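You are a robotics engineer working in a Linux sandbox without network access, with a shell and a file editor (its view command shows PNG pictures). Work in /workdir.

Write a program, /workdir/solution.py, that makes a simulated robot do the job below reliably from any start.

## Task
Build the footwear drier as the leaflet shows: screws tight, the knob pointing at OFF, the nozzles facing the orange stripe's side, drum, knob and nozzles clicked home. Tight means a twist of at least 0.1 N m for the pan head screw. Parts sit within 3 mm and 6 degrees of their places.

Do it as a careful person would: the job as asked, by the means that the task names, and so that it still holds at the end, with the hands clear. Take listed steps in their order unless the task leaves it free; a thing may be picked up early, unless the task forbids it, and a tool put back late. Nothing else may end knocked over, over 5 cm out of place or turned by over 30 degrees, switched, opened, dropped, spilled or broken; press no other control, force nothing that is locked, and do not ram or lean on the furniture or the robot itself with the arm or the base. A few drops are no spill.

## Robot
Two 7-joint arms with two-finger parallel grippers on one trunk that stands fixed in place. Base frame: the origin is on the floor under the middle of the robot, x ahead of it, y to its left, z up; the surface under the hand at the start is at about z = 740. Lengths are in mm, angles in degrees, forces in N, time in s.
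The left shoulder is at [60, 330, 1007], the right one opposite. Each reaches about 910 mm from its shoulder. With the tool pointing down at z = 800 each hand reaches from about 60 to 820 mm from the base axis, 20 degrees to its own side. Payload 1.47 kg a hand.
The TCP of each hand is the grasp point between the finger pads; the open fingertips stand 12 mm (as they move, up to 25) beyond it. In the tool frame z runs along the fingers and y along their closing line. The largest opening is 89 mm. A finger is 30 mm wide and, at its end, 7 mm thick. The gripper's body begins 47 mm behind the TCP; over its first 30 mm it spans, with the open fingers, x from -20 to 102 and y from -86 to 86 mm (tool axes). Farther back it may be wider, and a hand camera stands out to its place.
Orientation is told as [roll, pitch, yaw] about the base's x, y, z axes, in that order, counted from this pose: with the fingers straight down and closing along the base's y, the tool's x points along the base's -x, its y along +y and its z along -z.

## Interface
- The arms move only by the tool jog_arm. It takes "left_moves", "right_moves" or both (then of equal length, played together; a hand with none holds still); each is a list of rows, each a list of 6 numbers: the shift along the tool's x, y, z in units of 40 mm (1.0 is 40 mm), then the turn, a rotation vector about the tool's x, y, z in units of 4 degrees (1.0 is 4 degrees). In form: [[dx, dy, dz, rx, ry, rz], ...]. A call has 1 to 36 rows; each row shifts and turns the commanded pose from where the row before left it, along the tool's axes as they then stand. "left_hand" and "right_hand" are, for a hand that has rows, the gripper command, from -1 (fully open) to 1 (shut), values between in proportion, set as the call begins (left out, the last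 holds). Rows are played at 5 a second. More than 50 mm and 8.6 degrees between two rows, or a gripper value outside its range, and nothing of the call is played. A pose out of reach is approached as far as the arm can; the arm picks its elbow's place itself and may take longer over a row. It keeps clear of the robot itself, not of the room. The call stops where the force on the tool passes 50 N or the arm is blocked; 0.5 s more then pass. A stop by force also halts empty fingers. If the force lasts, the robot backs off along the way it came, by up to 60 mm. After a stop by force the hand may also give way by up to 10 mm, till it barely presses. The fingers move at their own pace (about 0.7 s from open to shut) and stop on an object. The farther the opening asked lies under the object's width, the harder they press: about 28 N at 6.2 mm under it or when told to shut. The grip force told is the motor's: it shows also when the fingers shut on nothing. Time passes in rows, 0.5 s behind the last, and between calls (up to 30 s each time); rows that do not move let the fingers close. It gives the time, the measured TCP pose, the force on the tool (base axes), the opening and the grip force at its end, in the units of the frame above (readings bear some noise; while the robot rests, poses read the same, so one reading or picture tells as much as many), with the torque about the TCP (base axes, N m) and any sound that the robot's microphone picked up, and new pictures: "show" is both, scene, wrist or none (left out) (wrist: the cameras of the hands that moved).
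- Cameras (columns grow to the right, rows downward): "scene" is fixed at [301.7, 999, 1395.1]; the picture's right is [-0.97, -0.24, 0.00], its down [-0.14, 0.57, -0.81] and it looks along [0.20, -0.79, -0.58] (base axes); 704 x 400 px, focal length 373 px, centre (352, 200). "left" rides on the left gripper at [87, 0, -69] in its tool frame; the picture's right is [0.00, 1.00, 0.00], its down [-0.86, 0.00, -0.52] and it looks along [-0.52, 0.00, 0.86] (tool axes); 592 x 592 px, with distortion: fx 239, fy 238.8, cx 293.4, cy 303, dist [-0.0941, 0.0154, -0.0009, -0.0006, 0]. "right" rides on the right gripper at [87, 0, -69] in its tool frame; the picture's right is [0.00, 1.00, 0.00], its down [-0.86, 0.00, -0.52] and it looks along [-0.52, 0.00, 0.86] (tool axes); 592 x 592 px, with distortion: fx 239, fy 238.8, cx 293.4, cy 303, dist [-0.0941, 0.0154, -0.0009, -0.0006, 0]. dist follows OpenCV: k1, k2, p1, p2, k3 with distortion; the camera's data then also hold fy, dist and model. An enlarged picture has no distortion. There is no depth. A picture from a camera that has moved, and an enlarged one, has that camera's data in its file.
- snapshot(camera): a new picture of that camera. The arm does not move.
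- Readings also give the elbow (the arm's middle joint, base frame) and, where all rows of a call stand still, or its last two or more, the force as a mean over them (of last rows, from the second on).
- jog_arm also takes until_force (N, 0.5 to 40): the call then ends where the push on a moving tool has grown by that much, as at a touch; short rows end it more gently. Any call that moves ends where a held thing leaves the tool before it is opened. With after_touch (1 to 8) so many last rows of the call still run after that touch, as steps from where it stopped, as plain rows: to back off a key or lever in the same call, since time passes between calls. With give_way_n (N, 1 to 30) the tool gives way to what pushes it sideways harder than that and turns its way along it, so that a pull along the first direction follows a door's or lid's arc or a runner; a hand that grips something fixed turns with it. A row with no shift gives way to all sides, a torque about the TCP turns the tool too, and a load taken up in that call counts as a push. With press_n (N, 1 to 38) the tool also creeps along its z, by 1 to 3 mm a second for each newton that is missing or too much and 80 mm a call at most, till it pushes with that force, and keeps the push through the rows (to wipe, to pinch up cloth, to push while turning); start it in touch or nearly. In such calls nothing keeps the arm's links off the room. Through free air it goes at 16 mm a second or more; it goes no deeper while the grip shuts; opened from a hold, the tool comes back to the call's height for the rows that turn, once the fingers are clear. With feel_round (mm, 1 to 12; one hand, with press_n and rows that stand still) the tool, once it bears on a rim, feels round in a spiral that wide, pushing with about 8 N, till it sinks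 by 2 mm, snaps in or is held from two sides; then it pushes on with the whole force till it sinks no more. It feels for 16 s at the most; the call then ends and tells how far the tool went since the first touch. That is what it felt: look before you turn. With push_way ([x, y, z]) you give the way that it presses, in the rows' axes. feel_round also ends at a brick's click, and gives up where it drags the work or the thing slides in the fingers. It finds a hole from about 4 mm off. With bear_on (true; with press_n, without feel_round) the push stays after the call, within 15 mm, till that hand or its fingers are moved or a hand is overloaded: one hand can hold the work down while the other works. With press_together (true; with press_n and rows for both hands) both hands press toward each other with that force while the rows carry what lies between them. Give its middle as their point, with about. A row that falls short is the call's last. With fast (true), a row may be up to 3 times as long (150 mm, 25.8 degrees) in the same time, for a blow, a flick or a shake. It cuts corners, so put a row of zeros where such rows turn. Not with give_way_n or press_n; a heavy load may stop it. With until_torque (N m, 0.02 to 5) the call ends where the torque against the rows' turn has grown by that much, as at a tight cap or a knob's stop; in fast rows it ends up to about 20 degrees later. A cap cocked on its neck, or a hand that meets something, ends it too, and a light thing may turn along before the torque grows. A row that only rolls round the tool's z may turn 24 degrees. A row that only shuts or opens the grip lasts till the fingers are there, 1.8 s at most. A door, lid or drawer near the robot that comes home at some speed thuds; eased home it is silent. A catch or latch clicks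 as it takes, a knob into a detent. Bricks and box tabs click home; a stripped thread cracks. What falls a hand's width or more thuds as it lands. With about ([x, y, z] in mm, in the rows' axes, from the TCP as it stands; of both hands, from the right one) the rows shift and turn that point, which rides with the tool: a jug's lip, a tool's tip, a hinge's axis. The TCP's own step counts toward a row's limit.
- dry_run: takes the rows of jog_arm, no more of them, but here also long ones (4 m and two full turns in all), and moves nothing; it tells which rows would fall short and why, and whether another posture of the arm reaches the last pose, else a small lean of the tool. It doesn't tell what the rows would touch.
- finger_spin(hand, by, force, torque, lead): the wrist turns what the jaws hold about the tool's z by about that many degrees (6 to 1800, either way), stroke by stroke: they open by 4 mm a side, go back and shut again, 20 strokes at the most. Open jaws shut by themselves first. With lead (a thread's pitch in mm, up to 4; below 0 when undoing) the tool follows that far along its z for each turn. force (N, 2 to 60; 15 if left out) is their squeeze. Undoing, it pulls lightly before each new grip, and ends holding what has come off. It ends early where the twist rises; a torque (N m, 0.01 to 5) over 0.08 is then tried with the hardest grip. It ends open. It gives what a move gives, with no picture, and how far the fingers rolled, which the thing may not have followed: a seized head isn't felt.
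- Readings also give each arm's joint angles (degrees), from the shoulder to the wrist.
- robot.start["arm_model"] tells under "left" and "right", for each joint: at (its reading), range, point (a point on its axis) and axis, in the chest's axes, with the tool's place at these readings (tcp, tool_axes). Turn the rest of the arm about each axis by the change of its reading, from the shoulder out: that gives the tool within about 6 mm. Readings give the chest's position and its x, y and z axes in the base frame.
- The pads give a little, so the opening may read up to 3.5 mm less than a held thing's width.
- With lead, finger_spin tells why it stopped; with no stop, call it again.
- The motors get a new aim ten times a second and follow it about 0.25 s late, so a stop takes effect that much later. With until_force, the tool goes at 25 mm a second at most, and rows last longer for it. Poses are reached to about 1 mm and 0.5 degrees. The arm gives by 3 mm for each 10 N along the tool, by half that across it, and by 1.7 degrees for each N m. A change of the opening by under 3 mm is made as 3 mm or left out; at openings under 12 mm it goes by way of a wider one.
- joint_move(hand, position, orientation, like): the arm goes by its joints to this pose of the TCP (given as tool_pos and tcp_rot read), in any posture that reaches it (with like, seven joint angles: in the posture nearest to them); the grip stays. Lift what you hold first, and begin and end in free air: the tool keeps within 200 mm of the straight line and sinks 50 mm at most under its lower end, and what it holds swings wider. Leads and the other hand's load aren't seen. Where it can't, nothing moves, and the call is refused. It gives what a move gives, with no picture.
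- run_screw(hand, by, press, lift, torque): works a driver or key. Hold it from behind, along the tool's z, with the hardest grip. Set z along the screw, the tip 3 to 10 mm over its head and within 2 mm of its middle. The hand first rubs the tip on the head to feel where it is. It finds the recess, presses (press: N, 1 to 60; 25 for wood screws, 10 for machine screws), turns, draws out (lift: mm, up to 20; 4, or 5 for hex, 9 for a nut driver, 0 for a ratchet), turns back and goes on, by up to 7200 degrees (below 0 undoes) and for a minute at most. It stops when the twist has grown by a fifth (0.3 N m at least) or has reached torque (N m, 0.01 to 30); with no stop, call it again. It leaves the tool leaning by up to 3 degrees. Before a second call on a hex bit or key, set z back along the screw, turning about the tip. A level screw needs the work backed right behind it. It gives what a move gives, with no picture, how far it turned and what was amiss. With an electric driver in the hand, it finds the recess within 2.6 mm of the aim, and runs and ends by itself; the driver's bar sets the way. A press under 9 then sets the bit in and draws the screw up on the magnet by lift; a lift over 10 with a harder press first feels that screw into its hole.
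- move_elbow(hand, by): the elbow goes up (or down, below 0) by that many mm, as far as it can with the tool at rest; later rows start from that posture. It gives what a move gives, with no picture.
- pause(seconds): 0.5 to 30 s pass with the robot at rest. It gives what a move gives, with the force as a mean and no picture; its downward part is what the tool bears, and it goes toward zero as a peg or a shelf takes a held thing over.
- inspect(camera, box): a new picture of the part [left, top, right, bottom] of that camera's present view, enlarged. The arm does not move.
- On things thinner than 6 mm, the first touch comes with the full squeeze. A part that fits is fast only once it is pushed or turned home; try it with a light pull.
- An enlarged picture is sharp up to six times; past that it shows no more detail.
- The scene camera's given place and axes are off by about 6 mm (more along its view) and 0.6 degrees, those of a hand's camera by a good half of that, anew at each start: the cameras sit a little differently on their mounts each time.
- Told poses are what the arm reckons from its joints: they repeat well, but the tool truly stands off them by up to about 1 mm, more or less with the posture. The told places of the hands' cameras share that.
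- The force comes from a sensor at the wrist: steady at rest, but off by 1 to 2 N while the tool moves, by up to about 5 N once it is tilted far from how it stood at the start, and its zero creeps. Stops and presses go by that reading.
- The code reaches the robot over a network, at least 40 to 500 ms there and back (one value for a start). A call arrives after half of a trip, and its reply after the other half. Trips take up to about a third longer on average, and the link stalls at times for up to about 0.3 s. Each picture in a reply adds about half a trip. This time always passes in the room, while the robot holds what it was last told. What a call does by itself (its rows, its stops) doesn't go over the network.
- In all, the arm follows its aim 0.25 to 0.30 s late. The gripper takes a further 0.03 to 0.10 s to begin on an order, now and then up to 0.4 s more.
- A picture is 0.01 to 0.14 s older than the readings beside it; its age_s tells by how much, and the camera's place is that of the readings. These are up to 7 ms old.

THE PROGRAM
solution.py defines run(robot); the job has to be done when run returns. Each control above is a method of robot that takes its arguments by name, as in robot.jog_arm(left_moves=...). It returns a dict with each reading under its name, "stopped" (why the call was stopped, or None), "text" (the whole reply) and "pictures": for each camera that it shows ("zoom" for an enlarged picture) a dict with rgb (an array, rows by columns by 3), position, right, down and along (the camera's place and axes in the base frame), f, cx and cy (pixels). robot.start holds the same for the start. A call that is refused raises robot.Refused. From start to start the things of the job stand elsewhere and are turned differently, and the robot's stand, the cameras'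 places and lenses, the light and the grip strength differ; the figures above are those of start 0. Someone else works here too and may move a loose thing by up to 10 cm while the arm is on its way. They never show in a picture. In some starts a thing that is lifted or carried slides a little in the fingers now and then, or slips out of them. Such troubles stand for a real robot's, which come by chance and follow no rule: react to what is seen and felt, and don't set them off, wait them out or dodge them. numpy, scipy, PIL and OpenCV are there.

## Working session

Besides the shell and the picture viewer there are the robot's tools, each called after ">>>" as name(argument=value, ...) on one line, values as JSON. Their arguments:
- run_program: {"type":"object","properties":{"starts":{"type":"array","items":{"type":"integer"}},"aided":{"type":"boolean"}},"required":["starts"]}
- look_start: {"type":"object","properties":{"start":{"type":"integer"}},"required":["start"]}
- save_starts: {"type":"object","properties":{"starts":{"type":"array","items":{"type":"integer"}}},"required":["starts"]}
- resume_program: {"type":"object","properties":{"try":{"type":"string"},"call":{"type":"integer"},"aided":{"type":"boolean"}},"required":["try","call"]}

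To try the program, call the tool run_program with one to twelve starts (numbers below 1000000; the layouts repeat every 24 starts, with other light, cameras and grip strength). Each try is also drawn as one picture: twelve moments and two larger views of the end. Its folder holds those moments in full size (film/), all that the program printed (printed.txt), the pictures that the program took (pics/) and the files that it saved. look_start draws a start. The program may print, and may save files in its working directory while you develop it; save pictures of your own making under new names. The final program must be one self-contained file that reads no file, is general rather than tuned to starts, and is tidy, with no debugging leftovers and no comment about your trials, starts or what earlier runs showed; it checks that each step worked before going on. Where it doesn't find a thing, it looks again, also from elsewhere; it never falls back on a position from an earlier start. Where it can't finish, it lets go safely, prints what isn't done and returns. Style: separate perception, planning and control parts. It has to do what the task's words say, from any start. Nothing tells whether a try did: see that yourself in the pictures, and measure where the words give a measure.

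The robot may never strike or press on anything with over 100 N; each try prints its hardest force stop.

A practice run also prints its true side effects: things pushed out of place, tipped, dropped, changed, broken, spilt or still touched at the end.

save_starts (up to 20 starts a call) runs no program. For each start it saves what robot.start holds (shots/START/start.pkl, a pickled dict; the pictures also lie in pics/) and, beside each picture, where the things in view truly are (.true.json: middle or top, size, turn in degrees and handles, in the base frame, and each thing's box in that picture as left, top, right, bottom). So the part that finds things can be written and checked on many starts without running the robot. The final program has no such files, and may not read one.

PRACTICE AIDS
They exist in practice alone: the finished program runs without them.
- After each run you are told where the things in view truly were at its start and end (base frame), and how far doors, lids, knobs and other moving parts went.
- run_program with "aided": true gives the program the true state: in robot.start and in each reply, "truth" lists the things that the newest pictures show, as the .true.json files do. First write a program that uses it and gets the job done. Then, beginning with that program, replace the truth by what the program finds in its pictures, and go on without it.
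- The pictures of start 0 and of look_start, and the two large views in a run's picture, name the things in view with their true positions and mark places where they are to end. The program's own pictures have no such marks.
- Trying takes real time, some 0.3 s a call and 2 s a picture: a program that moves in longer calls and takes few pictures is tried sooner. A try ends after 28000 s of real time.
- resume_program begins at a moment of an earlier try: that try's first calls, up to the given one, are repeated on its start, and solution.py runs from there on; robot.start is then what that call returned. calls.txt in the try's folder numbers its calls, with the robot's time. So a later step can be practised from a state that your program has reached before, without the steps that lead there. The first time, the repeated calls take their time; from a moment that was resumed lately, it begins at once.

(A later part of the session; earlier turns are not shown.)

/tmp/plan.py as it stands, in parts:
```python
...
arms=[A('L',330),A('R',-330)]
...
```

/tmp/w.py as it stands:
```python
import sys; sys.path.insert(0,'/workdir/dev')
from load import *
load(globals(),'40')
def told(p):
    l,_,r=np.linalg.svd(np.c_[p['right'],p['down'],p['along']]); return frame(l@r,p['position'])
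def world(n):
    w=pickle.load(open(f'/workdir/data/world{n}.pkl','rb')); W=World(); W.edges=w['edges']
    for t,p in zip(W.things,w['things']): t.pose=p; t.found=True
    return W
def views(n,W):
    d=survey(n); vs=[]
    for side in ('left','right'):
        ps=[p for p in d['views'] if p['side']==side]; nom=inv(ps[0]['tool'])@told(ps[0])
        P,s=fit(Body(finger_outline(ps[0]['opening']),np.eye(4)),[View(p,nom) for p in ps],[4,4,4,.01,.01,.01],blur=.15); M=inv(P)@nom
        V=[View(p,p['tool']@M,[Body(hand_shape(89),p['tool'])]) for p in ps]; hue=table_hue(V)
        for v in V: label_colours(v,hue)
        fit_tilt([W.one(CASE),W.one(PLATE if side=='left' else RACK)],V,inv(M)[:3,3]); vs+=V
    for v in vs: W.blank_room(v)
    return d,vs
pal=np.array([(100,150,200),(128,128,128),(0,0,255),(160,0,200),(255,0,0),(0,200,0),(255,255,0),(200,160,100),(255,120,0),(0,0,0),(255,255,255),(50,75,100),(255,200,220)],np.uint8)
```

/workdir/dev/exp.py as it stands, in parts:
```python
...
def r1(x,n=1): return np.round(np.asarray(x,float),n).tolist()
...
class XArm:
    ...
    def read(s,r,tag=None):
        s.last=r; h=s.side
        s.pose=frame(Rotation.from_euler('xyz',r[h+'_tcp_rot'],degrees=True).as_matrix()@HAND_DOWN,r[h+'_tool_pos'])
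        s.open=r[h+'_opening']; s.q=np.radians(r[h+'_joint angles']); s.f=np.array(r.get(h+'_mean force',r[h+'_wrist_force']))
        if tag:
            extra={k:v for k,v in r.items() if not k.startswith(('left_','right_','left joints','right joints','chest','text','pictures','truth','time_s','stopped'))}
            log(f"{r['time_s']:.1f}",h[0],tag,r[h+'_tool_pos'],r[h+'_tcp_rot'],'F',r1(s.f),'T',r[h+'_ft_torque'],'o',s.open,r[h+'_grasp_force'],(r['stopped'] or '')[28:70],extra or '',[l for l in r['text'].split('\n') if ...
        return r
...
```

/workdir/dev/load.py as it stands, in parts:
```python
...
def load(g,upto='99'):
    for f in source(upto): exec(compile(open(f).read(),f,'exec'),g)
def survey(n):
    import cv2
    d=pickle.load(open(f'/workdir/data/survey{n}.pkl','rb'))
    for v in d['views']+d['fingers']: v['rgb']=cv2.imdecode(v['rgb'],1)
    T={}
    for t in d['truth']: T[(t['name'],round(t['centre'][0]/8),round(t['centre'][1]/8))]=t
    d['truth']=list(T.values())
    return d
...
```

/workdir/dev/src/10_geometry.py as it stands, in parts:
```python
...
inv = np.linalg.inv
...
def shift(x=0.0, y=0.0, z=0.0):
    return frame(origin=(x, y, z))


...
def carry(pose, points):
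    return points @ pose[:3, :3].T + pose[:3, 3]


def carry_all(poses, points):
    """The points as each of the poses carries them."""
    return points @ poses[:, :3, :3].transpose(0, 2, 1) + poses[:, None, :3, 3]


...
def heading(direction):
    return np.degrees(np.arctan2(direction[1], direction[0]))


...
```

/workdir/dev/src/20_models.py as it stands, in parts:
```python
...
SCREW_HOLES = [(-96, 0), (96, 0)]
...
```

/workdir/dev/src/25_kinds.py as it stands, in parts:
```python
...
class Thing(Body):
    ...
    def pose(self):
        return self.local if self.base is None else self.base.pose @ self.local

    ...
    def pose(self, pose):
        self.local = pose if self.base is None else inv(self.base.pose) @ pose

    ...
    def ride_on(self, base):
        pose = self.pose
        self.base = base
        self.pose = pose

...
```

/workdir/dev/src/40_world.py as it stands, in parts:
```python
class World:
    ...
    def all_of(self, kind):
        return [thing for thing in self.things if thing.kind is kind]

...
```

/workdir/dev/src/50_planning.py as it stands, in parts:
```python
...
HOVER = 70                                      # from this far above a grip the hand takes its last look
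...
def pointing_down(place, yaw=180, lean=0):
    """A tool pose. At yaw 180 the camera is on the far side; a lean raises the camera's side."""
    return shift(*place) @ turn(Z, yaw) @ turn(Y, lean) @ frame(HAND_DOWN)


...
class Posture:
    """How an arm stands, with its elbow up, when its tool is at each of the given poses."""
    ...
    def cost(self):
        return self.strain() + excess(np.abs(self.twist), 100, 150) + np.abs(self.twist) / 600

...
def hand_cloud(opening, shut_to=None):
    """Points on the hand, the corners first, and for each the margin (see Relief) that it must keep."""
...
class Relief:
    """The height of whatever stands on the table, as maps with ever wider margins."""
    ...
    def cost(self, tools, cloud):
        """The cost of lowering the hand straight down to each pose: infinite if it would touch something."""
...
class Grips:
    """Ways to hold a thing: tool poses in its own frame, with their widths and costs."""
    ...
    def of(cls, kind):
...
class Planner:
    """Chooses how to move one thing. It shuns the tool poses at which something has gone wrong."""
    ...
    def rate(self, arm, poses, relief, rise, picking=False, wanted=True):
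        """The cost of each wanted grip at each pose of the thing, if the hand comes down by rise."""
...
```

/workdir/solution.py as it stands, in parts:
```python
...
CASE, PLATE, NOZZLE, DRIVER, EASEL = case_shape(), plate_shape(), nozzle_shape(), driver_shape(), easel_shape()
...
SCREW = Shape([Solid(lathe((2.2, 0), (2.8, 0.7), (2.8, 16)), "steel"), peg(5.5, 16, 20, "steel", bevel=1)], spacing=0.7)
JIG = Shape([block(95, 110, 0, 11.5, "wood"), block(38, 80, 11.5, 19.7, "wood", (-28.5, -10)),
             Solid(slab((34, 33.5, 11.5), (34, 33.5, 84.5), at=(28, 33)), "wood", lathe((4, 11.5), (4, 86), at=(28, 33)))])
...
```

```bash
cd /workdir; ls dev/old; cat dev/old/survey_solution.py | tail -60
```

```text
10_geometry.py
20_models.py
30_fit.py
50_kinematics.py
50_kinematics_numeric.py
survey_solution.py
            if 5<norm(d)<110: log('moved',d); pose=shift(*d)@pose; T=pose@G; s.go(shift(z=100)@s.pose,shift(z=170)@T,shift(z=70)@T,rest=3)
        if fitit: pose=s.locate(shape,pose,name,others); T=pose@G
        s.go(shift(z=20)@T); s.go(T,until_force=8,rest=2,tag='desc'); s.grip(0)
        s.held=inv(s.pose)@pose; s.shape=shape
        s.go(shift(z=lift)@s.pose,rest=3,tag='lift')
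    def over(s,goal,up):
        T=shift(z=up)@goal@inv(s.held)
        h=max(1000,T[2,3]+40)
        s.go(shift(z=max(0,h-s.pose[2,3]))@s.pose); s.jm(shift(z=h-T[2,3])@T); s.go(T,rest=3,tag='over')
    def aim(s,base,rel,up,name,others=()):
        """base: Body, rel: goal in base frame. returns goal"""
        load=Body(s.shape,s.pose@s.held)
        vs=[s.snap(name+'_f'),s.zoom(np.vstack([carry(load.pose,s.shape.corners),carry(base.pose@rel,s.shape.corners)]),name+'_z')]
        q,sup=fit(load,vs,[1,.3,1,.01,.01,.01],axes=s.pose[:3,:3],reach=3)
        log('  held',name,r1(twist_of(inv(s.pose)@q@inv(s.held)),2),round(sup,2)); s.held=inv(s.pose)@q
        p,sup=fit(base,vs,[2,2,.7,.02,.02,1],[Body(s.shape,q),*others],reach=3)
        log('  base',name,r1(twist_of(p),2),round(sup,2)); base.pose=p
        goal=p@rel; T=shift(z=up)@goal@inv(s.held)
        s.go(T,rest=1)
        s.err(goal); return goal
    def press(s,f,rows=10,**kw):
        return s.go(rest=rows,press_n=f,push_way=r1(-s.pose[2,:3],4),tag='press%g'%f,**kw)
    def err(s,goal): log('  off goal',r1(twist_of(inv(goal)@s.pose@s.held),2))
def top(tipz,width,yaw=0,at=(0,0)):
    return shift(*at,tipz+fingertip(width))@turn(Z,yaw)@frame(HAND_DOWN)
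def toward(pose,G,period=180,want=180):
    """variant of the grip whose yaw lies nearest to want"""
    c=[turn(Z,0)@G@turn(Z,a) for a in np.arange(0,360,period)]
    return min(c,key=lambda g:abs(wrap(heading(-(pose@g)[:3,0])-want)))
def at(x,y,yaw,z=740): return shift(x,y,z)@turn(Z,yaw)
def tool(z,y,tipat,width,dx=0,depth=0):
    """tool pose whose pad point (x=dx, depth behind the tip) lies at tipat"""
    z=unit(z); y=unit(y-z*(y@z)); x=np.cross(y,z)
    return frame(np.c_[x,y,z],np.asarray(tipat)-x*dx-z*(fingertip(width)-depth))
def lay(shape,R,x,y,z=740):
    p=carry(R,shape.corners); c=carry(R,shape.centre); return shift(x-c[0],y-c[1],z-p[:,2].min())@R
def search(L,shape,R,x,y,name,n=12,lee=(3,3,.5,.01,.01,15),others=()):
    p0=lay(shape,R,x,y); vs=[L.snap(name+'_f'),L.zoom(carry(p0,shape.centre)+np.array([(a,b,c) for a in(-1,1) for b in(-1,1) for c in (-1,1)])*shape.radius,name+'_z')]
    res=[fit(Body(shape,lay(shape,turn(Z,a)@R,x,y)),vs[1:],lee,others) for a in np.arange(0,360,360/n)]
    q,s=max(res,key=lambda r:r[1]); q,s=fit(Body(shape,q),vs,lee,others,reach=2); log('  search',name,r1(twist_of(q)),r1(q[:3,2],3),round(s,2),sorted(round(r[1],2) for r in res)[-4:]); return q
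import pickle
def down(x,y,z,yaw=180,lean=0): return shift(x,y,z)@turn(Z,yaw)@turn(Y,lean)@frame(HAND_DOWN)
def run(robot):
    L=XArm(robot,'left'); R=XArm(robot,'right'); out={'start':{k:v for k,v in robot.start.items() if k!='pictures'},'views':[],'fingers':[],'truth':[]}
    out['start']['pictures']={k:{a:b for a,b in p.items() if a!='rgb'} for k,p in robot.start['pictures'].items()}
    def keep(A,key,r,name):
        p=r['pictures'][name]; p=dict(p,tool=A.pose,opening=A.open,side=A.side,q=A.q); p['rgb']=cv2.imencode('.png',p['rgb'])[1]; out[key].append(p); out['truth']+=r.get('truth',[])
    def goto(A,x,y,z,lean=0):
        T=down(x,y,z,180,lean); p=A.pose; yaw=heading(-p[:3,0])%360
        if abs(wrap(yaw))<20:
            s=-np.sign(A.q[6])*(1 if A.side=='left' else -1); A.go(shift(z=1100-p[2,3])@p,down(*(p[:2,3]+T[:2,3])/2,1100,90*s),T)
        else: A.go(T)
        A.go(rest=1); A.read(robot.pause(seconds=.5),'at')
    goto(R,300,-420,1100); goto(L,330,480,1100)
    for A,spots,home in ((L,((380,700),(620,580),(400,420),(660,300),(400,130),(620,60)),(330,480)),(R,((400,-60),(640,-130),(640,-350),(400,-330)),(300,-420))):
        for i,(x,y) in enumerate(spots):
            goto(A,x,y,1060,28); keep(A,'views',robot.snapshot(camera=A.side),A.side)
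        goto(A,*home,1100)
    out['scene']=robot.snapshot(camera='scene')['pictures']['scene']
    pickle.dump(out,open('survey.pkl','wb'))
```

View /workdir/start0/pics/000_scene.png

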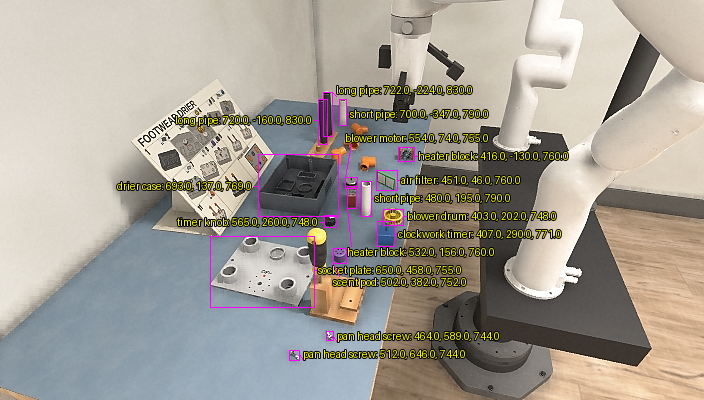

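```bash
cd /workdir && cat > /tmp/dbg.py <<'E'
exec(open('/tmp/plan.py').read().split('for n in map')[0])
for n in range(12):
    W=world(n)
    for th in W.all_of(SCREW):
        P=Planner(W,th,arms); out=[]
        for arm in arms:
            c=P.picks[arm]; tools=(P.starts[:,None]@P.grips.poses)
            lean=np.degrees(np.arccos(np.clip(-tools[...,2,2],-1,1)))
            ok=np.isfinite(c)
            out.append({int(round(l/11.25)*11.25):round(float(c[ok&(np.abs(lean-l)<5)].min()),1) for l in np.arange(0,70,11.25) if (ok&(np.abs(lean-l)<5)).any()})
        print(n,r1(th.heart,0),r1(th.pose[:3,2],2),out)
E
python3 /tmp/dbg.py
```

```text
0 [462.0, 592.0, 744.0] [-0.59, 0.78, 0.19] [{0: 2.9, 22: 4.3, 33: 5.1, 45: 4.7}, {}]
0 [514.0, 646.0, 744.0] [0.91, -0.38, 0.19] [{0: 2.0, 11: 2.9, 22: 3.2}, {}]
1 [448.0, 479.0, 744.0] [0.72, 0.67, 0.19] [{0: 2.0, 11: 3.4, 22: 4.2}, {}]
1 [492.0, 550.0, 756.0] [-0.36, -0.92, 0.19] [{}, {}]
2 [571.0, 723.0, 744.0] [-0.71, 0.67, 0.19] [{0: 2.0, 11: 2.9, 22: 3.2, 33: 4.2}, {}]
2 [503.0, 524.0, 744.0] [-0.79, 0.59, 0.19] [{0: 2.0, 11: 3.0, 22: 3.3}, {}]
3 [513.0, 479.0, 756.0] [-0.03, -0.98, 0.19] [{0: 2.9, 11: 3.6, 22: 4.3, 33: 5.1}, {}]
3 [451.0, 648.0, 745.0] [-0.68, 0.71, 0.19] [{0: 2.1, 11: 3.0, 22: 3.4, 33: 4.0, 45: 4.6, 56: 5.4}, {}]
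4 [413.0, 509.0, 745.0] [-0.09, 0.98, 0.19] [{0: 2.2, 11: 3.2, 22: 3.4, 33: 4.1}, {}]
4 [513.0, 690.0, 744.0] [0.21, 0.96, 0.19] [{0: 2.8, 11: 3.4, 22: 4.4}, {}]
5 [501.0, 686.0, 744.0] [-0.79, 0.58, 0.19] [{0: 2.1, 11: 3.1, 22: 3.2}, {}]
5 [431.0, 475.0, 744.0] [0.72, 0.67, 0.19] [{0: 2.1, 11: 3.4}, {}]
6 [537.0, 467.0, 744.0] [-0.98, -0.05, 0.19] [{0: 1.9, 11: 3.3, 22: 4.1, 33: 4.9}, {}]
6 [586.0, 336.0, 745.0] [0.97, -0.15, 0.19] [{}, {}]
7 [510.0, 501.0, 745.0] [0.03, -0.98, 0.19] [{0: 2.0, 11: 3.0, 22: 3.3, 33: 3.9, 45: 4.7}, {}]
7 [488.0, 694.0, 745.0] [-0.87, 0.45, 0.19] [{0: 2.2, 11: 3.5, 22: 4.3, 33: 3.7, 45: 4.4, 56: 5.3}, {}]
8 [534.0, 360.0, 744.0] [-0.81, -0.56, 0.19] [{0: 2.0, 11: 3.4, 22: 4.1, 33: 5.0}, {}]
8 [454.0, 439.0, 756.0] [-0.97, -0.15, 0.19] [{}, {}]
9 [670.0, 454.0, 745.0] [-0.63, -0.75, 0.19] [{0: 2.0, 11: 2.9, 22: 3.3}, {}]
9 [628.0, 457.0, 745.0] [0.98, -0.08, 0.19] [{0: 2.0, 11: 2.9, 22: 4.9, 33: 5.4}, {}]
10 [452.0, 550.0, 744.0] [-0.28, 0.94, 0.19] [{0: 2.1, 11: 3.0, 22: 3.7, 33: 4.3}, {}]
10 [492.0, 619.0, 745.0] [0.01, 0.98, 0.19] [{0: 2.0, 11: 2.9, 22: 3.2, 33: 4.4, 45: 5.0, 56: 6.3}, {}]
11 [437.0, 519.0, 752.0] [0.0, 0.0, 1.0] [{0: 2.9, 11: 3.5, 22: 3.5, 33: 3.9}, {}]
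11 [363.0, 461.0, 745.0] [-0.31, 0.93, 0.19] [{0: 2.9, 11: 3.5, 22: 3.8, 33: 4.4}, {}]
```

```bash
cd /workdir && cat > /tmp/dbg.py <<'E'
exec(open('/tmp/plan.py').read().split('for n in map')[0])
for n in (0,):
    W=world(n); case=W.one(CASE); pl=W.one(PLATE); pl.pose=case.pose@shift(z=52); pl.ride_on(case)
    th=W.all_of(SCREW)[0]; P=Planner(W,th,arms); G=P.grips
    for h in SCREW_HOLES:
        homes=pl.pose@shift(*h,-4)@SCREW.spins
        c=P.rate(arms[0],homes,P.around,25).min(0)
        for i in np.flatnonzero(np.isfinite(c)):
            g=G.poses[i]; 
            if G.widths[i]==11 and G.costs[i]>1: print(h,r1(g[:3,2],2),r1(g[:3,0],2),r1(g[:3,3]),G.costs[i],round(c[i],1))
    print('pick')
    st=shift(480,150,740)@np.vstack(SCREW.stands); R=Relief([])
    c=P.rate(arms[0],(st[:,None]@SCREW.spins).reshape(-1,4,4),R,HOVER,picking=True).min(0)
    for i in np.flatnonzero(np.isfinite(c)):
        g=G.poses[i]
        if G.widths[i]==11 and g[2,2]<-.5: print(r1(g[:3,2],2),r1(g[:3,0],2),r1(g[:3,3]),G.costs[i],round(c[i],1))
E
python3 /tmp/dbg.py
```

```text
(-96, 0) [0.0, 0.0, -1.0] [-1.0, 0.0, 0.0] [11.5, 0.0, 40.2] 1.6 1.1
(-96, 0) [0.0, 0.0, -1.0] [1.0, 0.0, 0.0] [-11.5, -0.0, 40.2] 1.6 1.1
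(-96, 0) [-0.2, 0.0, -0.98] [0.98, 0.0, -0.2] [-6.9, -0.0, 42.0] 1.6 1.7
(-96, 0) [-0.38, 0.0, -0.92] [0.92, 0.0, -0.38] [-2.1, -0.0, 42.9] 1.6 2.0
(-96, 0) [-0.56, 0.0, -0.83] [0.83, 0.0, -0.56] [2.8, -0.0, 42.8] 1.6 3.5
(-96, 0) [-0.71, 0.0, -0.71] [0.71, 0.0, -0.71] [7.6, -0.0, 41.8] 1.6 4.4
(-96, 0) [0.71, 0.0, -0.71] [-0.71, 0.0, -0.71] [-7.6, 0.0, 41.8] 1.6 4.4
(-96, 0) [0.56, 0.0, -0.83] [-0.83, 0.0, -0.56] [-2.8, 0.0, 42.8] 1.6 3.5
(-96, 0) [0.38, 0.0, -0.92] [-0.92, 0.0, -0.38] [2.1, 0.0, 42.9] 1.6 2.0
(-96, 0) [0.2, 0.0, -0.98] [-0.98, 0.0, -0.2] [6.9, 0.0, 42.0] 1.6 1.7
(-96, 0) [0.0, 0.0, -1.0] [-1.0, 0.0, 0.0] [-11.5, 0.0, 40.2] 1.6 1.6
(-96, 0) [0.0, 0.0, -1.0] [1.0, 0.0, 0.0] [11.5, 0.0, 40.2] 1.6 1.6
(-96, 0) [-0.2, 0.0, -0.98] [-0.98, 0.0, 0.2] [-6.9, 0.0, 42.0] 1.6 0.5
(-96, 0) [-0.38, 0.0, -0.92] [-0.92, 0.0, 0.38] [-2.1, 0.0, 42.9] 1.6 0.7
(-96, 0) [-0.56, 0.0, -0.83] [-0.83, 0.0, 0.56] [2.8, 0.0, 42.8] 1.6 1.0
(-96, 0) [-0.71, 0.0, -0.71] [-0.71, 0.0, 0.71] [7.6, 0.0, 41.8] 1.6 2.3
(-96, 0) [-0.83, 0.0, -0.56] [-0.56, 0.0, 0.83] [12.1, 0.0, 39.9] 1.6 3.3
(-96, 0) [0.83, 0.0, -0.56] [0.56, 0.0, 0.83] [-12.1, 0.0, 39.9] 1.6 3.3
(-96, 0) [0.71, 0.0, -0.71] [0.71, 0.0, 0.71] [-7.6, 0.0, 41.8] 1.6 2.3
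(-96, 0) [0.56, 0.0, -0.83] [0.83, 0.0, 0.56] [-2.8, 0.0, 42.8] 1.6 1.0
(-96, 0) [0.38, 0.0, -0.92] [0.92, 0.0, 0.38] [2.1, 0.0, 42.9] 1.6 0.7
(-96, 0) [0.2, 0.0, -0.98] [0.98, 0.0, 0.2] [6.9, 0.0, 42.0] 1.6 0.5
(96, 0) [0.0, 0.0, -1.0] [-1.0, 0.0, 0.0] [11.5, 0.0, 40.2] 1.6 0.3
(96, 0) [0.0, 0.0, -1.0] [1.0, 0.0, 0.0] [-11.5, -0.0, 40.2] 1.6 0.3
(96, 0) [-0.2, 0.0, -0.98] [-0.98, 0.0, 0.2] [15.6, 0.0, 37.5] 1.6 1.3
(96, 0) [-0.2, 0.0, -0.98] [0.98, 0.0, -0.2] [-6.9, -0.0, 42.0] 1.6 1.1
(96, 0) [-0.38, 0.0, -0.92] [0.92, 0.0, -0.38] [-2.1, -0.0, 42.9] 1.6 1.8
(96, 0) [-0.56, 0.0, -0.83] [0.83, 0.0, -0.56] [2.8, -0.0, 42.8] 1.6 2.7
(96, 0) [-0.71, 0.0, -0.71] [0.71, 0.0, -0.71] [7.6, -0.0, 41.8] 1.6 3.5
(96, 0) [-0.83, 0.0, -0.56] [0.56, 0.0, -0.83] [12.1, -0.0, 39.9] 1.6 4.4
(96, 0) [0.83, 0.0, -0.56] [-0.56, 0.0, -0.83] [-12.1, 0.0, 39.9] 1.6 4.4
(96, 0) [0.71, 0.0, -0.71] [-0.71, 0.0, -0.71] [-7.6, 0.0, 41.8] 1.6 3.5
(96, 0) [0.56, 0.0, -0.83] [-0.83, 0.0, -0.56] [-2.8, 0.0, 42.8] 1.6 2.7
(96, 0) [0.38, 0.0, -0.92] [-0.92, 0.0, -0.38] [2.1, 0.0, 42.9] 1.6 1.8
(96, 0) [0.2, 0.0, -0.98] [-0.98, 0.0, -0.2] [6.9, 0.0, 42.0] 1.6 1.1
(96, 0) [0.2, 0.0, -0.98] [0.98, 0.0, 0.2] [-15.6, -0.0, 37.5] 1.6 1.3
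(96, 0) [0.0, 0.0, -1.0] [-1.0, 0.0, 0.0] [-11.5, 0.0, 40.2] 1.6 0.3
(96, 0) [0.0, 0.0, -1.0] [1.0, 0.0, 0.0] [11.5, 0.0, 40.2] 1.6 0.3
(96, 0) [-0.2, 0.0, -0.98] [-0.98, 0.0, 0.2] [-6.9, 0.0, 42.0] 1.6 0.4
(96, 0) [-0.2, 0.0, -0.98] [0.98, 0.0, -0.2] [15.6, 0.0, 37.5] 1.6 1.9
(96, 0) [-0.38, 0.0, -0.92] [-0.92, 0.0, 0.38] [-2.1, 0.0, 42.9] 1.6 0.7
(96, 0) [-0.56, 0.0, -0.83] [-0.83, 0.0, 0.56] [2.8, 0.0, 42.8] 1.6 1.1
(96, 0) [-0.71, 0.0, -0.71] [-0.71, 0.0, 0.71] [7.6, 0.0, 41.8] 1.6 1.7
(96, 0) [-0.83, 0.0, -0.56] [-0.56, 0.0, 0.83] [12.1, 0.0, 39.9] 1.6 2.4
(96, 0) [0.83, 0.0, -0.56] [0.56, 0.0, 0.83] [-12.1, 0.0, 39.9] 1.6 2.4
(96, 0) [0.71, 0.0, -0.71] [0.71, 0.0, 0.71] [-7.6, 0.0, 41.8] 1.6 1.7
(96, 0) [0.56, 0.0, -0.83] [0.83, 0.0, 0.56] [-2.8, 0.0, 42.8] 1.6 1.1
(96, 0) [0.38, 0.0, -0.92] [0.92, 0.0, 0.38] [2.1, 0.0, 42.9] 1.6 0.7
(96, 0) [0.2, 0.0, -0.98] [-0.98, 0.0, -0.2] [-15.6, 0.0, 37.5] 1.6 1.9
(96, 0) [0.2, 0.0, -0.98] [0.98, 0.0, 0.2] [6.9, 0.0, 42.0] 1.6 0.4
pick
[-0.71, 0.0, -0.71] [-0.71, 0.0, 0.71] [23.8, 0.0, 25.6] 1.6 3.4
[-0.83, 0.0, -0.56] [-0.56, 0.0, 0.83] [24.8, 0.0, 20.8] 1.6 2.6
[0.83, 0.0, -0.56] [0.56, 0.0, 0.83] [-24.8, -0.0, 20.8] 1.6 2.6
[0.71, 0.0, -0.71] [0.71, 0.0, 0.71] [-23.8, -0.0, 25.6] 1.6 3.4
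[-0.56, 0.0, -0.83] [0.83, 0.0, -0.56] [21.9, 0.0, 30.1] 1.6 3.2
[-0.71, 0.0, -0.71] [0.71, 0.0, -0.71] [23.8, 0.0, 25.6] 1.6 2.4
[-0.83, 0.0, -0.56] [0.56, 0.0, -0.83] [24.8, 0.0, 20.8] 1.6 1.7
[0.83, 0.0, -0.56] [-0.56, 0.0, -0.83] [-24.8, 0.0, 20.8] 1.6 1.7
[0.71, 0.0, -0.71] [-0.71, 0.0, -0.71] [-23.8, 0.0, 25.6] 1.6 2.4
[0.56, 0.0, -0.83] [-0.83, 0.0, -0.56] [-21.9, 0.0, 30.1] 1.6 3.2
```

```bash
cd /workdir && cat > /tmp/dbg.py <<'E'
exec(open('/tmp/plan.py').read().split('for n in map')[0])
G=Grips.of(SCREW); R=Relief([])
i=[k for k in range(len(G.poses)) if G.widths[k]==11 and G.costs[k]>1 and abs(G.poses[k][0,2]+.38)<.02 and G.poses[k][2,2]<0]
st=shift(480,150,740)@np.vstack(SCREW.stands)
for k in i:
    T=st@G.poses[k]; P=Posture(arms[0].shoulder,T); pts,mg=hand_cloud(25)
    z=carry_all(T,pts)[0,:,2]-740
    print(r1(G.poses[k][:3,0],2),r1(G.poses[k][:3,3]),r1(T[0,:3,2],2),'low',r1([z[mg==m].min() for m in (1,2,3)]),r1(P.cost()))
for n in range(12):
    print(n,[(r1(t['centre'],0),t.get('tilt'),r1(t['size'],0)) for t in survey(n)['truth'] if 'screw' in t['name']], r1(world(n).one(JIG).pose[:2,3],0))
E
python3 /tmp/dbg.py
```

```text
[-0.92, 0.0, 0.38] [19.1, 0.0, 34.1] [-0.98, 0.0, 0.2] low [-28.1, -37.9, -101.5] [inf, inf, inf, inf, inf, inf, inf, inf, inf, inf, inf, inf, inf, inf, inf, inf, inf, inf, inf, inf, inf, inf, inf, inf]
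[0.92, 0.0, -0.38] [-2.1, -0.0, 42.9] [-0.98, 0.0, 0.2] low [-5.6, -15.4, -122.6] [inf, inf, inf, inf, 0.2, 0.0, 0.0, 0.1, 0.5, inf, inf, inf, inf, 0.4, 0.1, 0.0, 0.0, 0.3, inf, inf, inf, inf, inf, inf]
[-0.92, 0.0, 0.38] [-2.1, 0.0, 42.9] [-0.98, 0.0, 0.2] low [-5.6, -15.4, -79.0] [inf, inf, inf, inf, inf, inf, inf, inf, inf, inf, inf, inf, inf, inf, inf, inf, inf, inf, inf, inf, inf, inf, inf, inf]
[0.92, 0.0, -0.38] [19.1, 0.0, 34.1] [-0.98, 0.0, 0.2] low [-28.1, -37.9, -145.1] [inf, inf, inf, inf, 0.3, 0.0, 0.0, 0.1, 0.5, inf, inf, inf, inf, 0.4, 0.1, 0.0, 0.0, 0.4, inf, inf, inf, inf, inf, inf]
0 [([512.0, 646.0, 744.0], 79, [11.0, 11.0, 20.0]), ([464.0, 589.0, 744.0], 79, [11.0, 11.0, 20.0])] [467.0, 501.0]
1 [([446.0, 477.0, 744.0], 79, [11.0, 11.0, 20.0]), ([492.0, 552.0, 756.0], 79, [11.0, 11.0, 20.0])] [472.0, 592.0]
2 [([574.0, 720.0, 744.0], 79, [11.0, 11.0, 20.0]), ([505.0, 521.0, 744.0], 79, [11.0, 11.0, 20.0])] [454.0, 615.0]
3 [([455.0, 645.0, 744.0], 79, [11.0, 11.0, 20.0]), ([513.0, 481.0, 756.0], 79, [11.0, 11.0, 20.0])] [475.0, 512.0]
4 [([513.0, 689.0, 744.0], 79, [11.0, 11.0, 20.0]), ([415.0, 507.0, 744.0], 79, [11.0, 11.0, 20.0])] [450.0, 598.0]
5 [([503.0, 684.0, 744.0], 79, [11.0, 11.0, 20.0]), ([428.0, 473.0, 744.0], 79, [11.0, 11.0, 20.0])] [520.0, 571.0]
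6 [([541.0, 466.0, 744.0], 79, [11.0, 11.0, 20.0]), ([585.0, 338.0, 744.0], 79, [11.0, 11.0, 20.0])] [525.0, 557.0]
7 [([491.0, 692.0, 744.0], 79, [11.0, 11.0, 20.0]), ([510.0, 503.0, 744.0], 79, [11.0, 11.0, 20.0])] [517.0, 600.0]
8 [([458.0, 439.0, 756.0], 79, [11.0, 11.0, 20.0]), ([537.0, 360.0, 744.0], 79, [11.0, 11.0, 20.0])] [439.0, 462.0]
9 [([673.0, 454.0, 744.0], 79, [11.0, 11.0, 20.0]), ([626.0, 459.0, 744.0], 79, [11.0, 11.0, 20.0])] [537.0, 539.0]
10 [([491.0, 614.0, 744.0], 79, [11.0, 11.0, 20.0]), ([453.0, 546.0, 744.0], 79, [11.0, 11.0, 20.0])] [493.0, 436.0]
11 [([437.0, 522.0, 756.0], 79, [11.0, 11.0, 20.0]), ([365.0, 457.0, 744.0], 79, [11.0, 11.0, 20.0])] [420.0, 570.0]
```

```bash
cd /workdir && sed -i 's/abs(G.poses\[k\]\[0,2\]+.38)/abs(G.poses[k][0,2]-.38)/; /^for n in range(12)/,$d' /tmp/dbg.py && python3 /tmp/dbg.py
```

```text
[-0.92, 0.0, -0.38] [2.1, 0.0, 42.9] [-0.84, 0.0, -0.55] low [-18.2, 3.2, 6.4] [inf, inf, inf, inf, inf, inf, inf, inf, inf, inf, inf, inf, inf, inf, inf, inf, inf, inf, inf, inf, inf, inf, inf, inf]
[0.92, 0.0, 0.38] [-19.1, -0.0, 34.1] [-0.84, 0.0, -0.55] low [1.1, 22.4, -27.7] [1.1, 0.4, 0.0, 0.0, 0.0, 0.0, 0.0, 0.2, 1.0, inf, inf, inf, inf, 0.9, 0.1, 0.0, 0.0, 0.0, 0.0, 0.0, 0.5, 1.2, inf, inf]
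[-0.92, 0.0, -0.38] [-19.1, 0.0, 34.1] [-0.84, 0.0, -0.55] low [1.1, 22.4, 25.6] [inf, inf, inf, inf, inf, inf, inf, inf, inf, inf, inf, inf, inf, inf, inf, inf, inf, inf, inf, inf, inf, inf, inf, inf]
[0.92, 0.0, 0.38] [2.1, 0.0, 42.9] [-0.84, 0.0, -0.55] low [-18.2, 3.2, -46.9] [inf, 0.8, 0.1, 0.0, 0.0, 0.0, 0.0, 0.2, inf, inf, inf, inf, inf, 0.9, 0.1, 0.0, 0.0, 0.0, 0.0, 0.1, 0.9, inf, inf, inf]
```

```bash
cd /workdir && cat > /tmp/dbg.py <<'E'
exec(open('/tmp/plan.py').read().split('for n in map')[0])
for d in (400,500,600,700):
  print('d',d)
  for yaw in range(180,361,20):
    T=pointing_down((60+d,330,757),yaw,56)[None]; P=Posture(arms[0].shoulder,T)
    print('  ',yaw,r1(T[0,:3,2],2),r1(T[0,:3,0],2),'st %d bend %d roll %d tw %d'%(P.stretch[0],P.bend[0],P.roll[0],P.twist[0]),r1(P.cost()))
E
python3 /tmp/dbg.py; python3 - <<'E'
import pickle
s=pickle.load(open('/workdir/shots/0/start.pkl','rb'))
print(s['arm_model']['left'])
E
grep -rh "jm" runs/01[0-9]*/log.txt | awk '{print}' | grep -E ", -?5[0-9]\.[0-9]," | head
```

```text
d 400
   180 [0.83, -0.0, -0.56] [0.56, -0.0, 0.83] st 242 bend 47 roll 180 tw -180 [inf]
   200 [0.78, 0.28, -0.56] [0.53, 0.19, 0.83] st 253 bend 47 roll 144 tw 173 [inf]
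   220 [0.64, 0.53, -0.56] [0.43, 0.36, 0.83] st 284 bend 50 roll 112 tw 167 [inf]
   240 [0.41, 0.72, -0.56] [0.28, 0.48, 0.83] st 328 bend 55 roll 85 tw 161 [inf]
   260 [0.14, 0.82, -0.56] [0.1, 0.55, 0.83] st 380 bend 63 roll 63 tw 157 [inf]
   280 [-0.14, 0.82, -0.56] [-0.1, 0.55, 0.83] st 436 bend 73 roll 46 tw 156 [inf]
   300 [-0.41, 0.72, -0.56] [-0.28, 0.48, 0.83] st 487 bend 83 roll 33 tw 158 [inf]
   320 [-0.64, 0.53, -0.56] [-0.43, 0.36, 0.83] st 528 bend 92 roll 21 tw 163 [inf]
   340 [-0.78, 0.28, -0.56] [-0.53, 0.19, 0.83] st 555 bend 98 roll 10 tw 170 [inf]
   360 [-0.83, 0.0, -0.56] [-0.56, 0.0, 0.83] st 564 bend 101 roll 0 tw 180 [inf]
d 500
   180 [0.83, -0.0, -0.56] [0.56, -0.0, 0.83] st 341 bend 37 roll 180 tw -180 [inf]
   200 [0.78, 0.28, -0.56] [0.53, 0.19, 0.83] st 347 bend 40 roll 144 tw 167 [inf]
   220 [0.64, 0.53, -0.56] [0.43, 0.36, 0.83] st 369 bend 45 roll 112 tw 158 [inf]
   240 [0.41, 0.72, -0.56] [0.28, 0.48, 0.83] st 409 bend 54 roll 84 tw 151 [inf]
   260 [0.14, 0.82, -0.56] [0.1, 0.55, 0.83] st 463 bend 65 roll 63 tw 147 [1.2]
   280 [-0.14, 0.82, -0.56] [-0.1, 0.55, 0.83] st 522 bend 78 roll 47 tw 147 [1.1]
   300 [-0.41, 0.72, -0.56] [-0.28, 0.48, 0.83] st 577 bend 93 roll 34 tw 149 [1.3]
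   320 [-0.64, 0.53, -0.56] [-0.43, 0.36, 0.83] st 623 bend 108 roll 24 tw 155 [inf]
   340 [-0.78, 0.28, -0.56] [-0.53, 0.19, 0.83] st 653 bend 127 roll 13 tw 163 [inf]
   360 [-0.83, 0.0, -0.56] [-0.56, 0.0, 0.83] st 664 bend 129 roll 0 tw 180 [inf]
d 600
   180 [0.83, -0.0, -0.56] [0.56, -0.0, 0.83] st 440 bend 27 roll 180 tw -180 [inf]
   200 [0.78, 0.28, -0.56] [0.53, 0.19, 0.83] st 440 bend 31 roll 139 tw 159 [inf]
   220 [0.64, 0.53, -0.56] [0.43, 0.36, 0.83] st 455 bend 41 roll 107 tw 148 [1.8]
   240 [0.41, 0.72, -0.56] [0.28, 0.48, 0.83] st 492 bend 54 roll 81 tw 140 [0.9]
   260 [0.14, 0.82, -0.56] [0.1, 0.55, 0.83] st 547 bend 69 roll 61 tw 136 [0.8]
   280 [-0.14, 0.82, -0.56] [-0.1, 0.55, 0.83] st 609 bend 87 roll 47 tw 135 [1.3]
   300 [-0.41, 0.72, -0.56] [-0.28, 0.48, 0.83] st 668 bend 112 roll 38 tw 134 [inf]
   320 [-0.64, 0.53, -0.56] [-0.43, 0.36, 0.83] st 719 bend 121 roll 27 tw 147 [inf]
   340 [-0.78, 0.28, -0.56] [-0.53, 0.19, 0.83] st 752 bend 127 roll 14 tw 162 [inf]
   360 [-0.83, 0.0, -0.56] [-0.56, 0.0, 0.83] st 763 bend 129 roll 0 tw 180 [inf]
d 700
   180 [0.83, -0.0, -0.56] [0.56, -0.0, 0.83] st 539 bend 14 roll 180 tw -180 [inf]
   200 [0.78, 0.28, -0.56] [0.53, 0.19, 0.83] st 531 bend 23 roll 127 tw 148 [inf]
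   220 [0.64, 0.53, -0.56] [0.43, 0.36, 0.83] st 539 bend 38 roll 97 tw 133 [0.9]
   240 [0.41, 0.72, -0.56] [0.28, 0.48, 0.83] st 575 bend 55 roll 74 tw 126 [0.5]
   260 [0.14, 0.82, -0.56] [0.1, 0.55, 0.83] st 631 bend 76 roll 57 tw 120 [1.7]
   280 [-0.14, 0.82, -0.56] [-0.1, 0.55, 0.83] st 698 bend 99 roll 48 tw 120 [inf]
   300 [-0.41, 0.72, -0.56] [-0.28, 0.48, 0.83] st 764 bend 111 roll 40 tw 132 [inf]
   320 [-0.64, 0.53, -0.56] [-0.43, 0.36, 0.83] st 817 bend 121 roll 29 tw 145 [inf]
   340 [-0.78, 0.28, -0.56] [-0.53, 0.19, 0.83] st 851 bend 127 roll 15 tw 162 [inf]
   360 [-0.83, 0.0, -0.56] [-0.56, 0.0, 0.83] st 863 bend 130 roll 0 tw 180 [inf]
{'at': [35.09, -27.59, -15.87, 123.36, -7.36, 83.38, -158.18], 'range': [[-175.0, 175.0], [-116.0, 118.0], [-175.0, 175.0], [-3.0, 181.0], [-175.0, 175.0], [-95.0, 178.0], [-175.0, 175.0]], 'point': [[60.0, 330.0, 0.0], [60.0, 330.0, 0.0], [-51.1, 408.0, 259.7], [-6.2, 394.0, 283.1], [321.6, 273.6, 319.9], [321.6, 273.6, 319.9], [392.2, 245.4, 222.9]], 'axis': [[0.0, 0.0, -1.0], [0.5748, 0.8183, 0.0], [0.379, -0.2663, -0.8863], [0.3546, 0.9264, -0.1267], [-0.9223, 0.3688, 0.1153], [0.3713, 0.9285, 0.0006], [-0.0002, -0.0006, 1.0]], 'slides': [False, False, False, False, False, False, False], 'tcp': [392.2, 245.5, 73.1], 'tool_axes': [[-1.0, -0.0004, -0.0002], [-0.0004, 1.0, 0.0006], [0.0002, 0.0006, -1.0]]}
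407.0 l jm [701.6, 447.7, 917.3] [0.0, 55.0, -178.3] F [-0.9, -0.1, -0.9] T [-0.04, -0.18, 0.02] o 23.7 0.1  {'stops so far': '1, the hardest at 50 N'} 
```

```bash
cd /workdir && cat > /tmp/dbg.py <<'E'
exec(open('/tmp/plan.py').read().split('for n in map')[0])
for n in range(12):
    W=world(n); J=W.one(JIG)
    print(n,'jig yaw',round(heading(J.pose[:3,0])),[(r1(carry(inv(J.pose),s.heart),0),round(heading((inv(J.pose)@s.pose)[:3,2]))) for s in W.all_of(SCREW)])
import json,glob
for n in range(12,24):
    T={}
    for f in glob.glob(f'/workdir/shots/{n}/pics/*.true.json'):
        d=json.load(open(f)); d=d if isinstance(d,list) else d.get('things',d)
        for t in d:
            if 'screw' in t['name']: T[tuple(np.round(t.get('centre',t.get('middle'))))]=t.get('tilt')
    print(n,{tuple(map(int,k)):v for k,v in T.items()})
E
python3 /tmp/dbg.py
```

```text
0 jig yaw 0 [([-5.0, 91.0, 4.0], 127), ([47.0, 145.0, 3.0], -23)]
1 jig yaw 12 [([-47.0, -106.0, 4.0], 31), ([11.0, -45.0, 16.0], -123)]
2 jig yaw -5 [([107.0, 118.0, 4.0], 142), ([57.0, -87.0, 4.0], 149)]
3 jig yaw 10 [([32.0, -39.0, 16.0], -102), ([1.0, 138.0, 5.0], 124)]
4 jig yaw -18 [([-9.0, -96.0, 3.0], 113), ([31.0, 107.0, 2.0], 95)]
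5 jig yaw -10 [([-38.0, 110.0, 4.0], 154), ([-71.0, -110.0, 4.0], 53)]
6 jig yaw -4 [([19.0, -89.0, 4.0], -172), ([78.0, -215.0, 4.0], -5)]
7 jig yaw 0 [([-8.0, -99.0, 4.0], -88), ([-30.0, 94.0, 4.0], 153)]
8 jig yaw 2 [([91.0, -106.0, 4.0], -148), ([14.0, -23.0, 16.0], -174)]
9 jig yaw -1 [([134.0, -83.0, 5.0], -129), ([93.0, -80.0, 4.0], -4)]
10 jig yaw -6 [([-53.0, 110.0, 4.0], 113), ([-20.0, 182.0, 5.0], 96)]
11 jig yaw -1 [([18.0, -51.0, 11.0], 14), ([-55.0, -111.0, 4.0], 110)]
12 {(544, 827, 744): 79, (428, 528, 744): 79}
13 {(471, 660, 744): 79}
14 {(540, 664, 744): 79, (578, 390, 744): 79}
15 {(455, 556, 762): 0, (594, 382, 744): 79}
16 {(461, 676, 744): 79, (423, 494, 744): 79}
17 {(494, 543, 744): 79, (341, 511, 756): 79}
18 {(421, 541, 756): 79}
19 {(456, 510, 756): 79, (410, 249, 744): 79}
20 {(494, 592, 744): 79, (488, 363, 744): 79}
21 {(474, 611, 744): 79, (485, 380, 744): 79}
22 {(362, 420, 744): 79, (410, 454, 744): 79}
23 {(497, 408, 744): 79, (460, 256, 744): 79}
```

```bash
cd /workdir && grep -rh "heard" runs/*/log.txt | cut -c1-260 | tail -5; grep -rh "turned" runs/*/log.txt | cut -c1-400 | tail -4; ls runs/026_start0 runs/026_start0/pics | head -40; head -5 runs/026_start0/calls.txt | cut -c1-200; df -h /workdir /tmp | cat; du -sh runs; free -m; nproc
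```

```text
177.4 l press36 [673.1, 136.4, 811.5] [0.3, 0.2, 179.6] F [-18.6, 5.4, 34.5] T [0.21, 0.57, -0.02] o 0.0 22.0  {'heard': 'snap'} ["left joints allow a turn about the tool's z of: [220.0, -180.0]"]
293.6 l grip20 [517.6, 185.5, 807.7] [0.3, -0.3, 90.8] F [-0.2, 0.1, -0.4] T [-0.01, -0.03, 0.0] o 20.0 0.0  {'heard': 'thud'} 
759.6 l press30 [649.8, 128.5, 840.5] [0.4, 0.1, -179.9] F [-2.7, 1.4, 28.0] T [-0.02, 0.02, -0.02] o 0.0 21.6  {'heard': 'snap', 'stops so far': '1, the hardest at 50 N'} 
859.4 r press22 [552.3, 59.3, 1014.6] [-1.0, 2.3, -179.1] F [-2.1, -0.8, 18.6] T [-0.12, -0.03, 0.0] o 0.0 21.7  {'heard': 'snap', 'stops so far': '1, the hardest at 50 N'} 
{'stopped': None, 'time_s': 587.9, 'stops so far': '1, the hardest at 50 N', 'turned': 913.0, 'pictures': {}} [  -8.   16.   21.   94.   -4.   72. -128.]
642.6 l screw [600.0, 224.7, 978.8] [-0.1, 3.0, 166.4] F [-0.6, 0.4, 0.0] T [0.01, -0.11, -0.08] o 30.0 28.0  {'stops so far': '1, the hardest at 50 N', 'turned': 782.0} 
turned: 782.0
{'stopped': 'the twist has grown', 'time_s': 642.6, 'stops so far': '1, the hardest at 50 N', 'turned': 782.0, 'pictures': {}} [  4.  13.   8. 100.  -2.  64.  -1.]
runs/026_start0:
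calls.txt
film
film.png
log.txt
pics
printed.txt
solution.py
survey.pkl

runs/026_start0/pics:
000_left.json
000_left.png
000_right.json
000_right.png
000_scene.json
000_scene.png
013_left.json
013_left.png
018_left.json
018_left.png
022_left.json
022_left.png
027_left.json
027_left.png
032_left.json
032_left.png
037_left.json
037_left.png
046_right.json
046_right.png
051_right.json
051_right.png
056_right.json
056_right.png
060_right.json
060_right.png
065_scene.json
065_scene.png
1 6.0 s jog_arm
2 6.9 s jog_arm
3 8.0 s pause
4 13.7 s jog_arm
5 14.6 s jog_arm
Filesystem      Size  Used Avail Use% Mounted on
/dev/vda        252G  2.9G   79G   4% /
/dev/vda        252G  2.9G   79G   4% /
1.2G	runs
               total        used        free      shared  buff/cache   available
Mem:            3984         286        3763          13         118        3698
Swap:              0           0           0
2
```

```bash
cd /workdir && grep -h -E "press|ease|retreat" runs/023_start0/log.txt | cut -c1-190 | tail -24
```

```text
838.6 r press5 [552.2, 57.8, 985.0] [-0.1, -0.5, -178.0] F [-1.3, -0.2, 3.8] T [-0.02, -0.15, 0.01] o 32.8 27.7  {'stops so far': '1, the hardest at 50 N'} 
840.4 r press10 [552.6, 58.2, 981.2] [-0.2, -0.3, -178.0] F [-1.3, -0.4, 6.7] T [-0.05, -0.15, 0.01] o 32.8 27.7  {'stops so far': '1, the hardest at 50 N'} 
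842.3 r press15 [553.3, 58.9, 980.0] [-0.5, 0.1, -178.0] F [-1.7, -0.8, 13.0] T [-0.03, -0.04, 0.0] o 32.8 27.7  {'stops so far': '1, the hardest at 50 N'} 
844.2 r press2 [552.4, 57.7, 979.8] [-0.2, -0.3, -178.0] F [-1.1, -0.2, 5.0] T [0.03, -0.1, 0.01] o 32.8 27.5  {'stops so far': '1, the hardest at 50 N'} 
854.8 r press6 [551.1, 58.4, 1019.1] [-0.3, 1.7, -179.0] F [-1.0, -0.2, 4.8] T [-0.06, -0.16, 0.0] o 0.0 21.8  {'stops so far': '1, the hardest at 50 N'} 
857.1 r press14 [551.7, 58.9, 1019.2] [-0.7, 2.0, -179.1] F [-1.9, -0.8, 12.5] T [-0.08, -0.09, 0.0] o 0.0 21.6  {'stops so far': '1, the hardest at 50 N'} 
859.4 r press22 [552.3, 59.3, 1014.6] [-1.0, 2.3, -179.1] F [-2.1, -0.8, 18.6] T [-0.12, -0.03, 0.0] o 0.0 21.7  {'heard': 'snap', 'stops so far': '1, the hardest at 50 N'} 
861.7 r press2 [551.4, 58.2, 1014.6] [-0.2, 1.0, -179.1] F [-0.9, 0.0, 5.9] T [-0.09, -0.06, 0.0] o 0.0 22.1  {'stops so far': '1, the hardest at 50 N'} 
```

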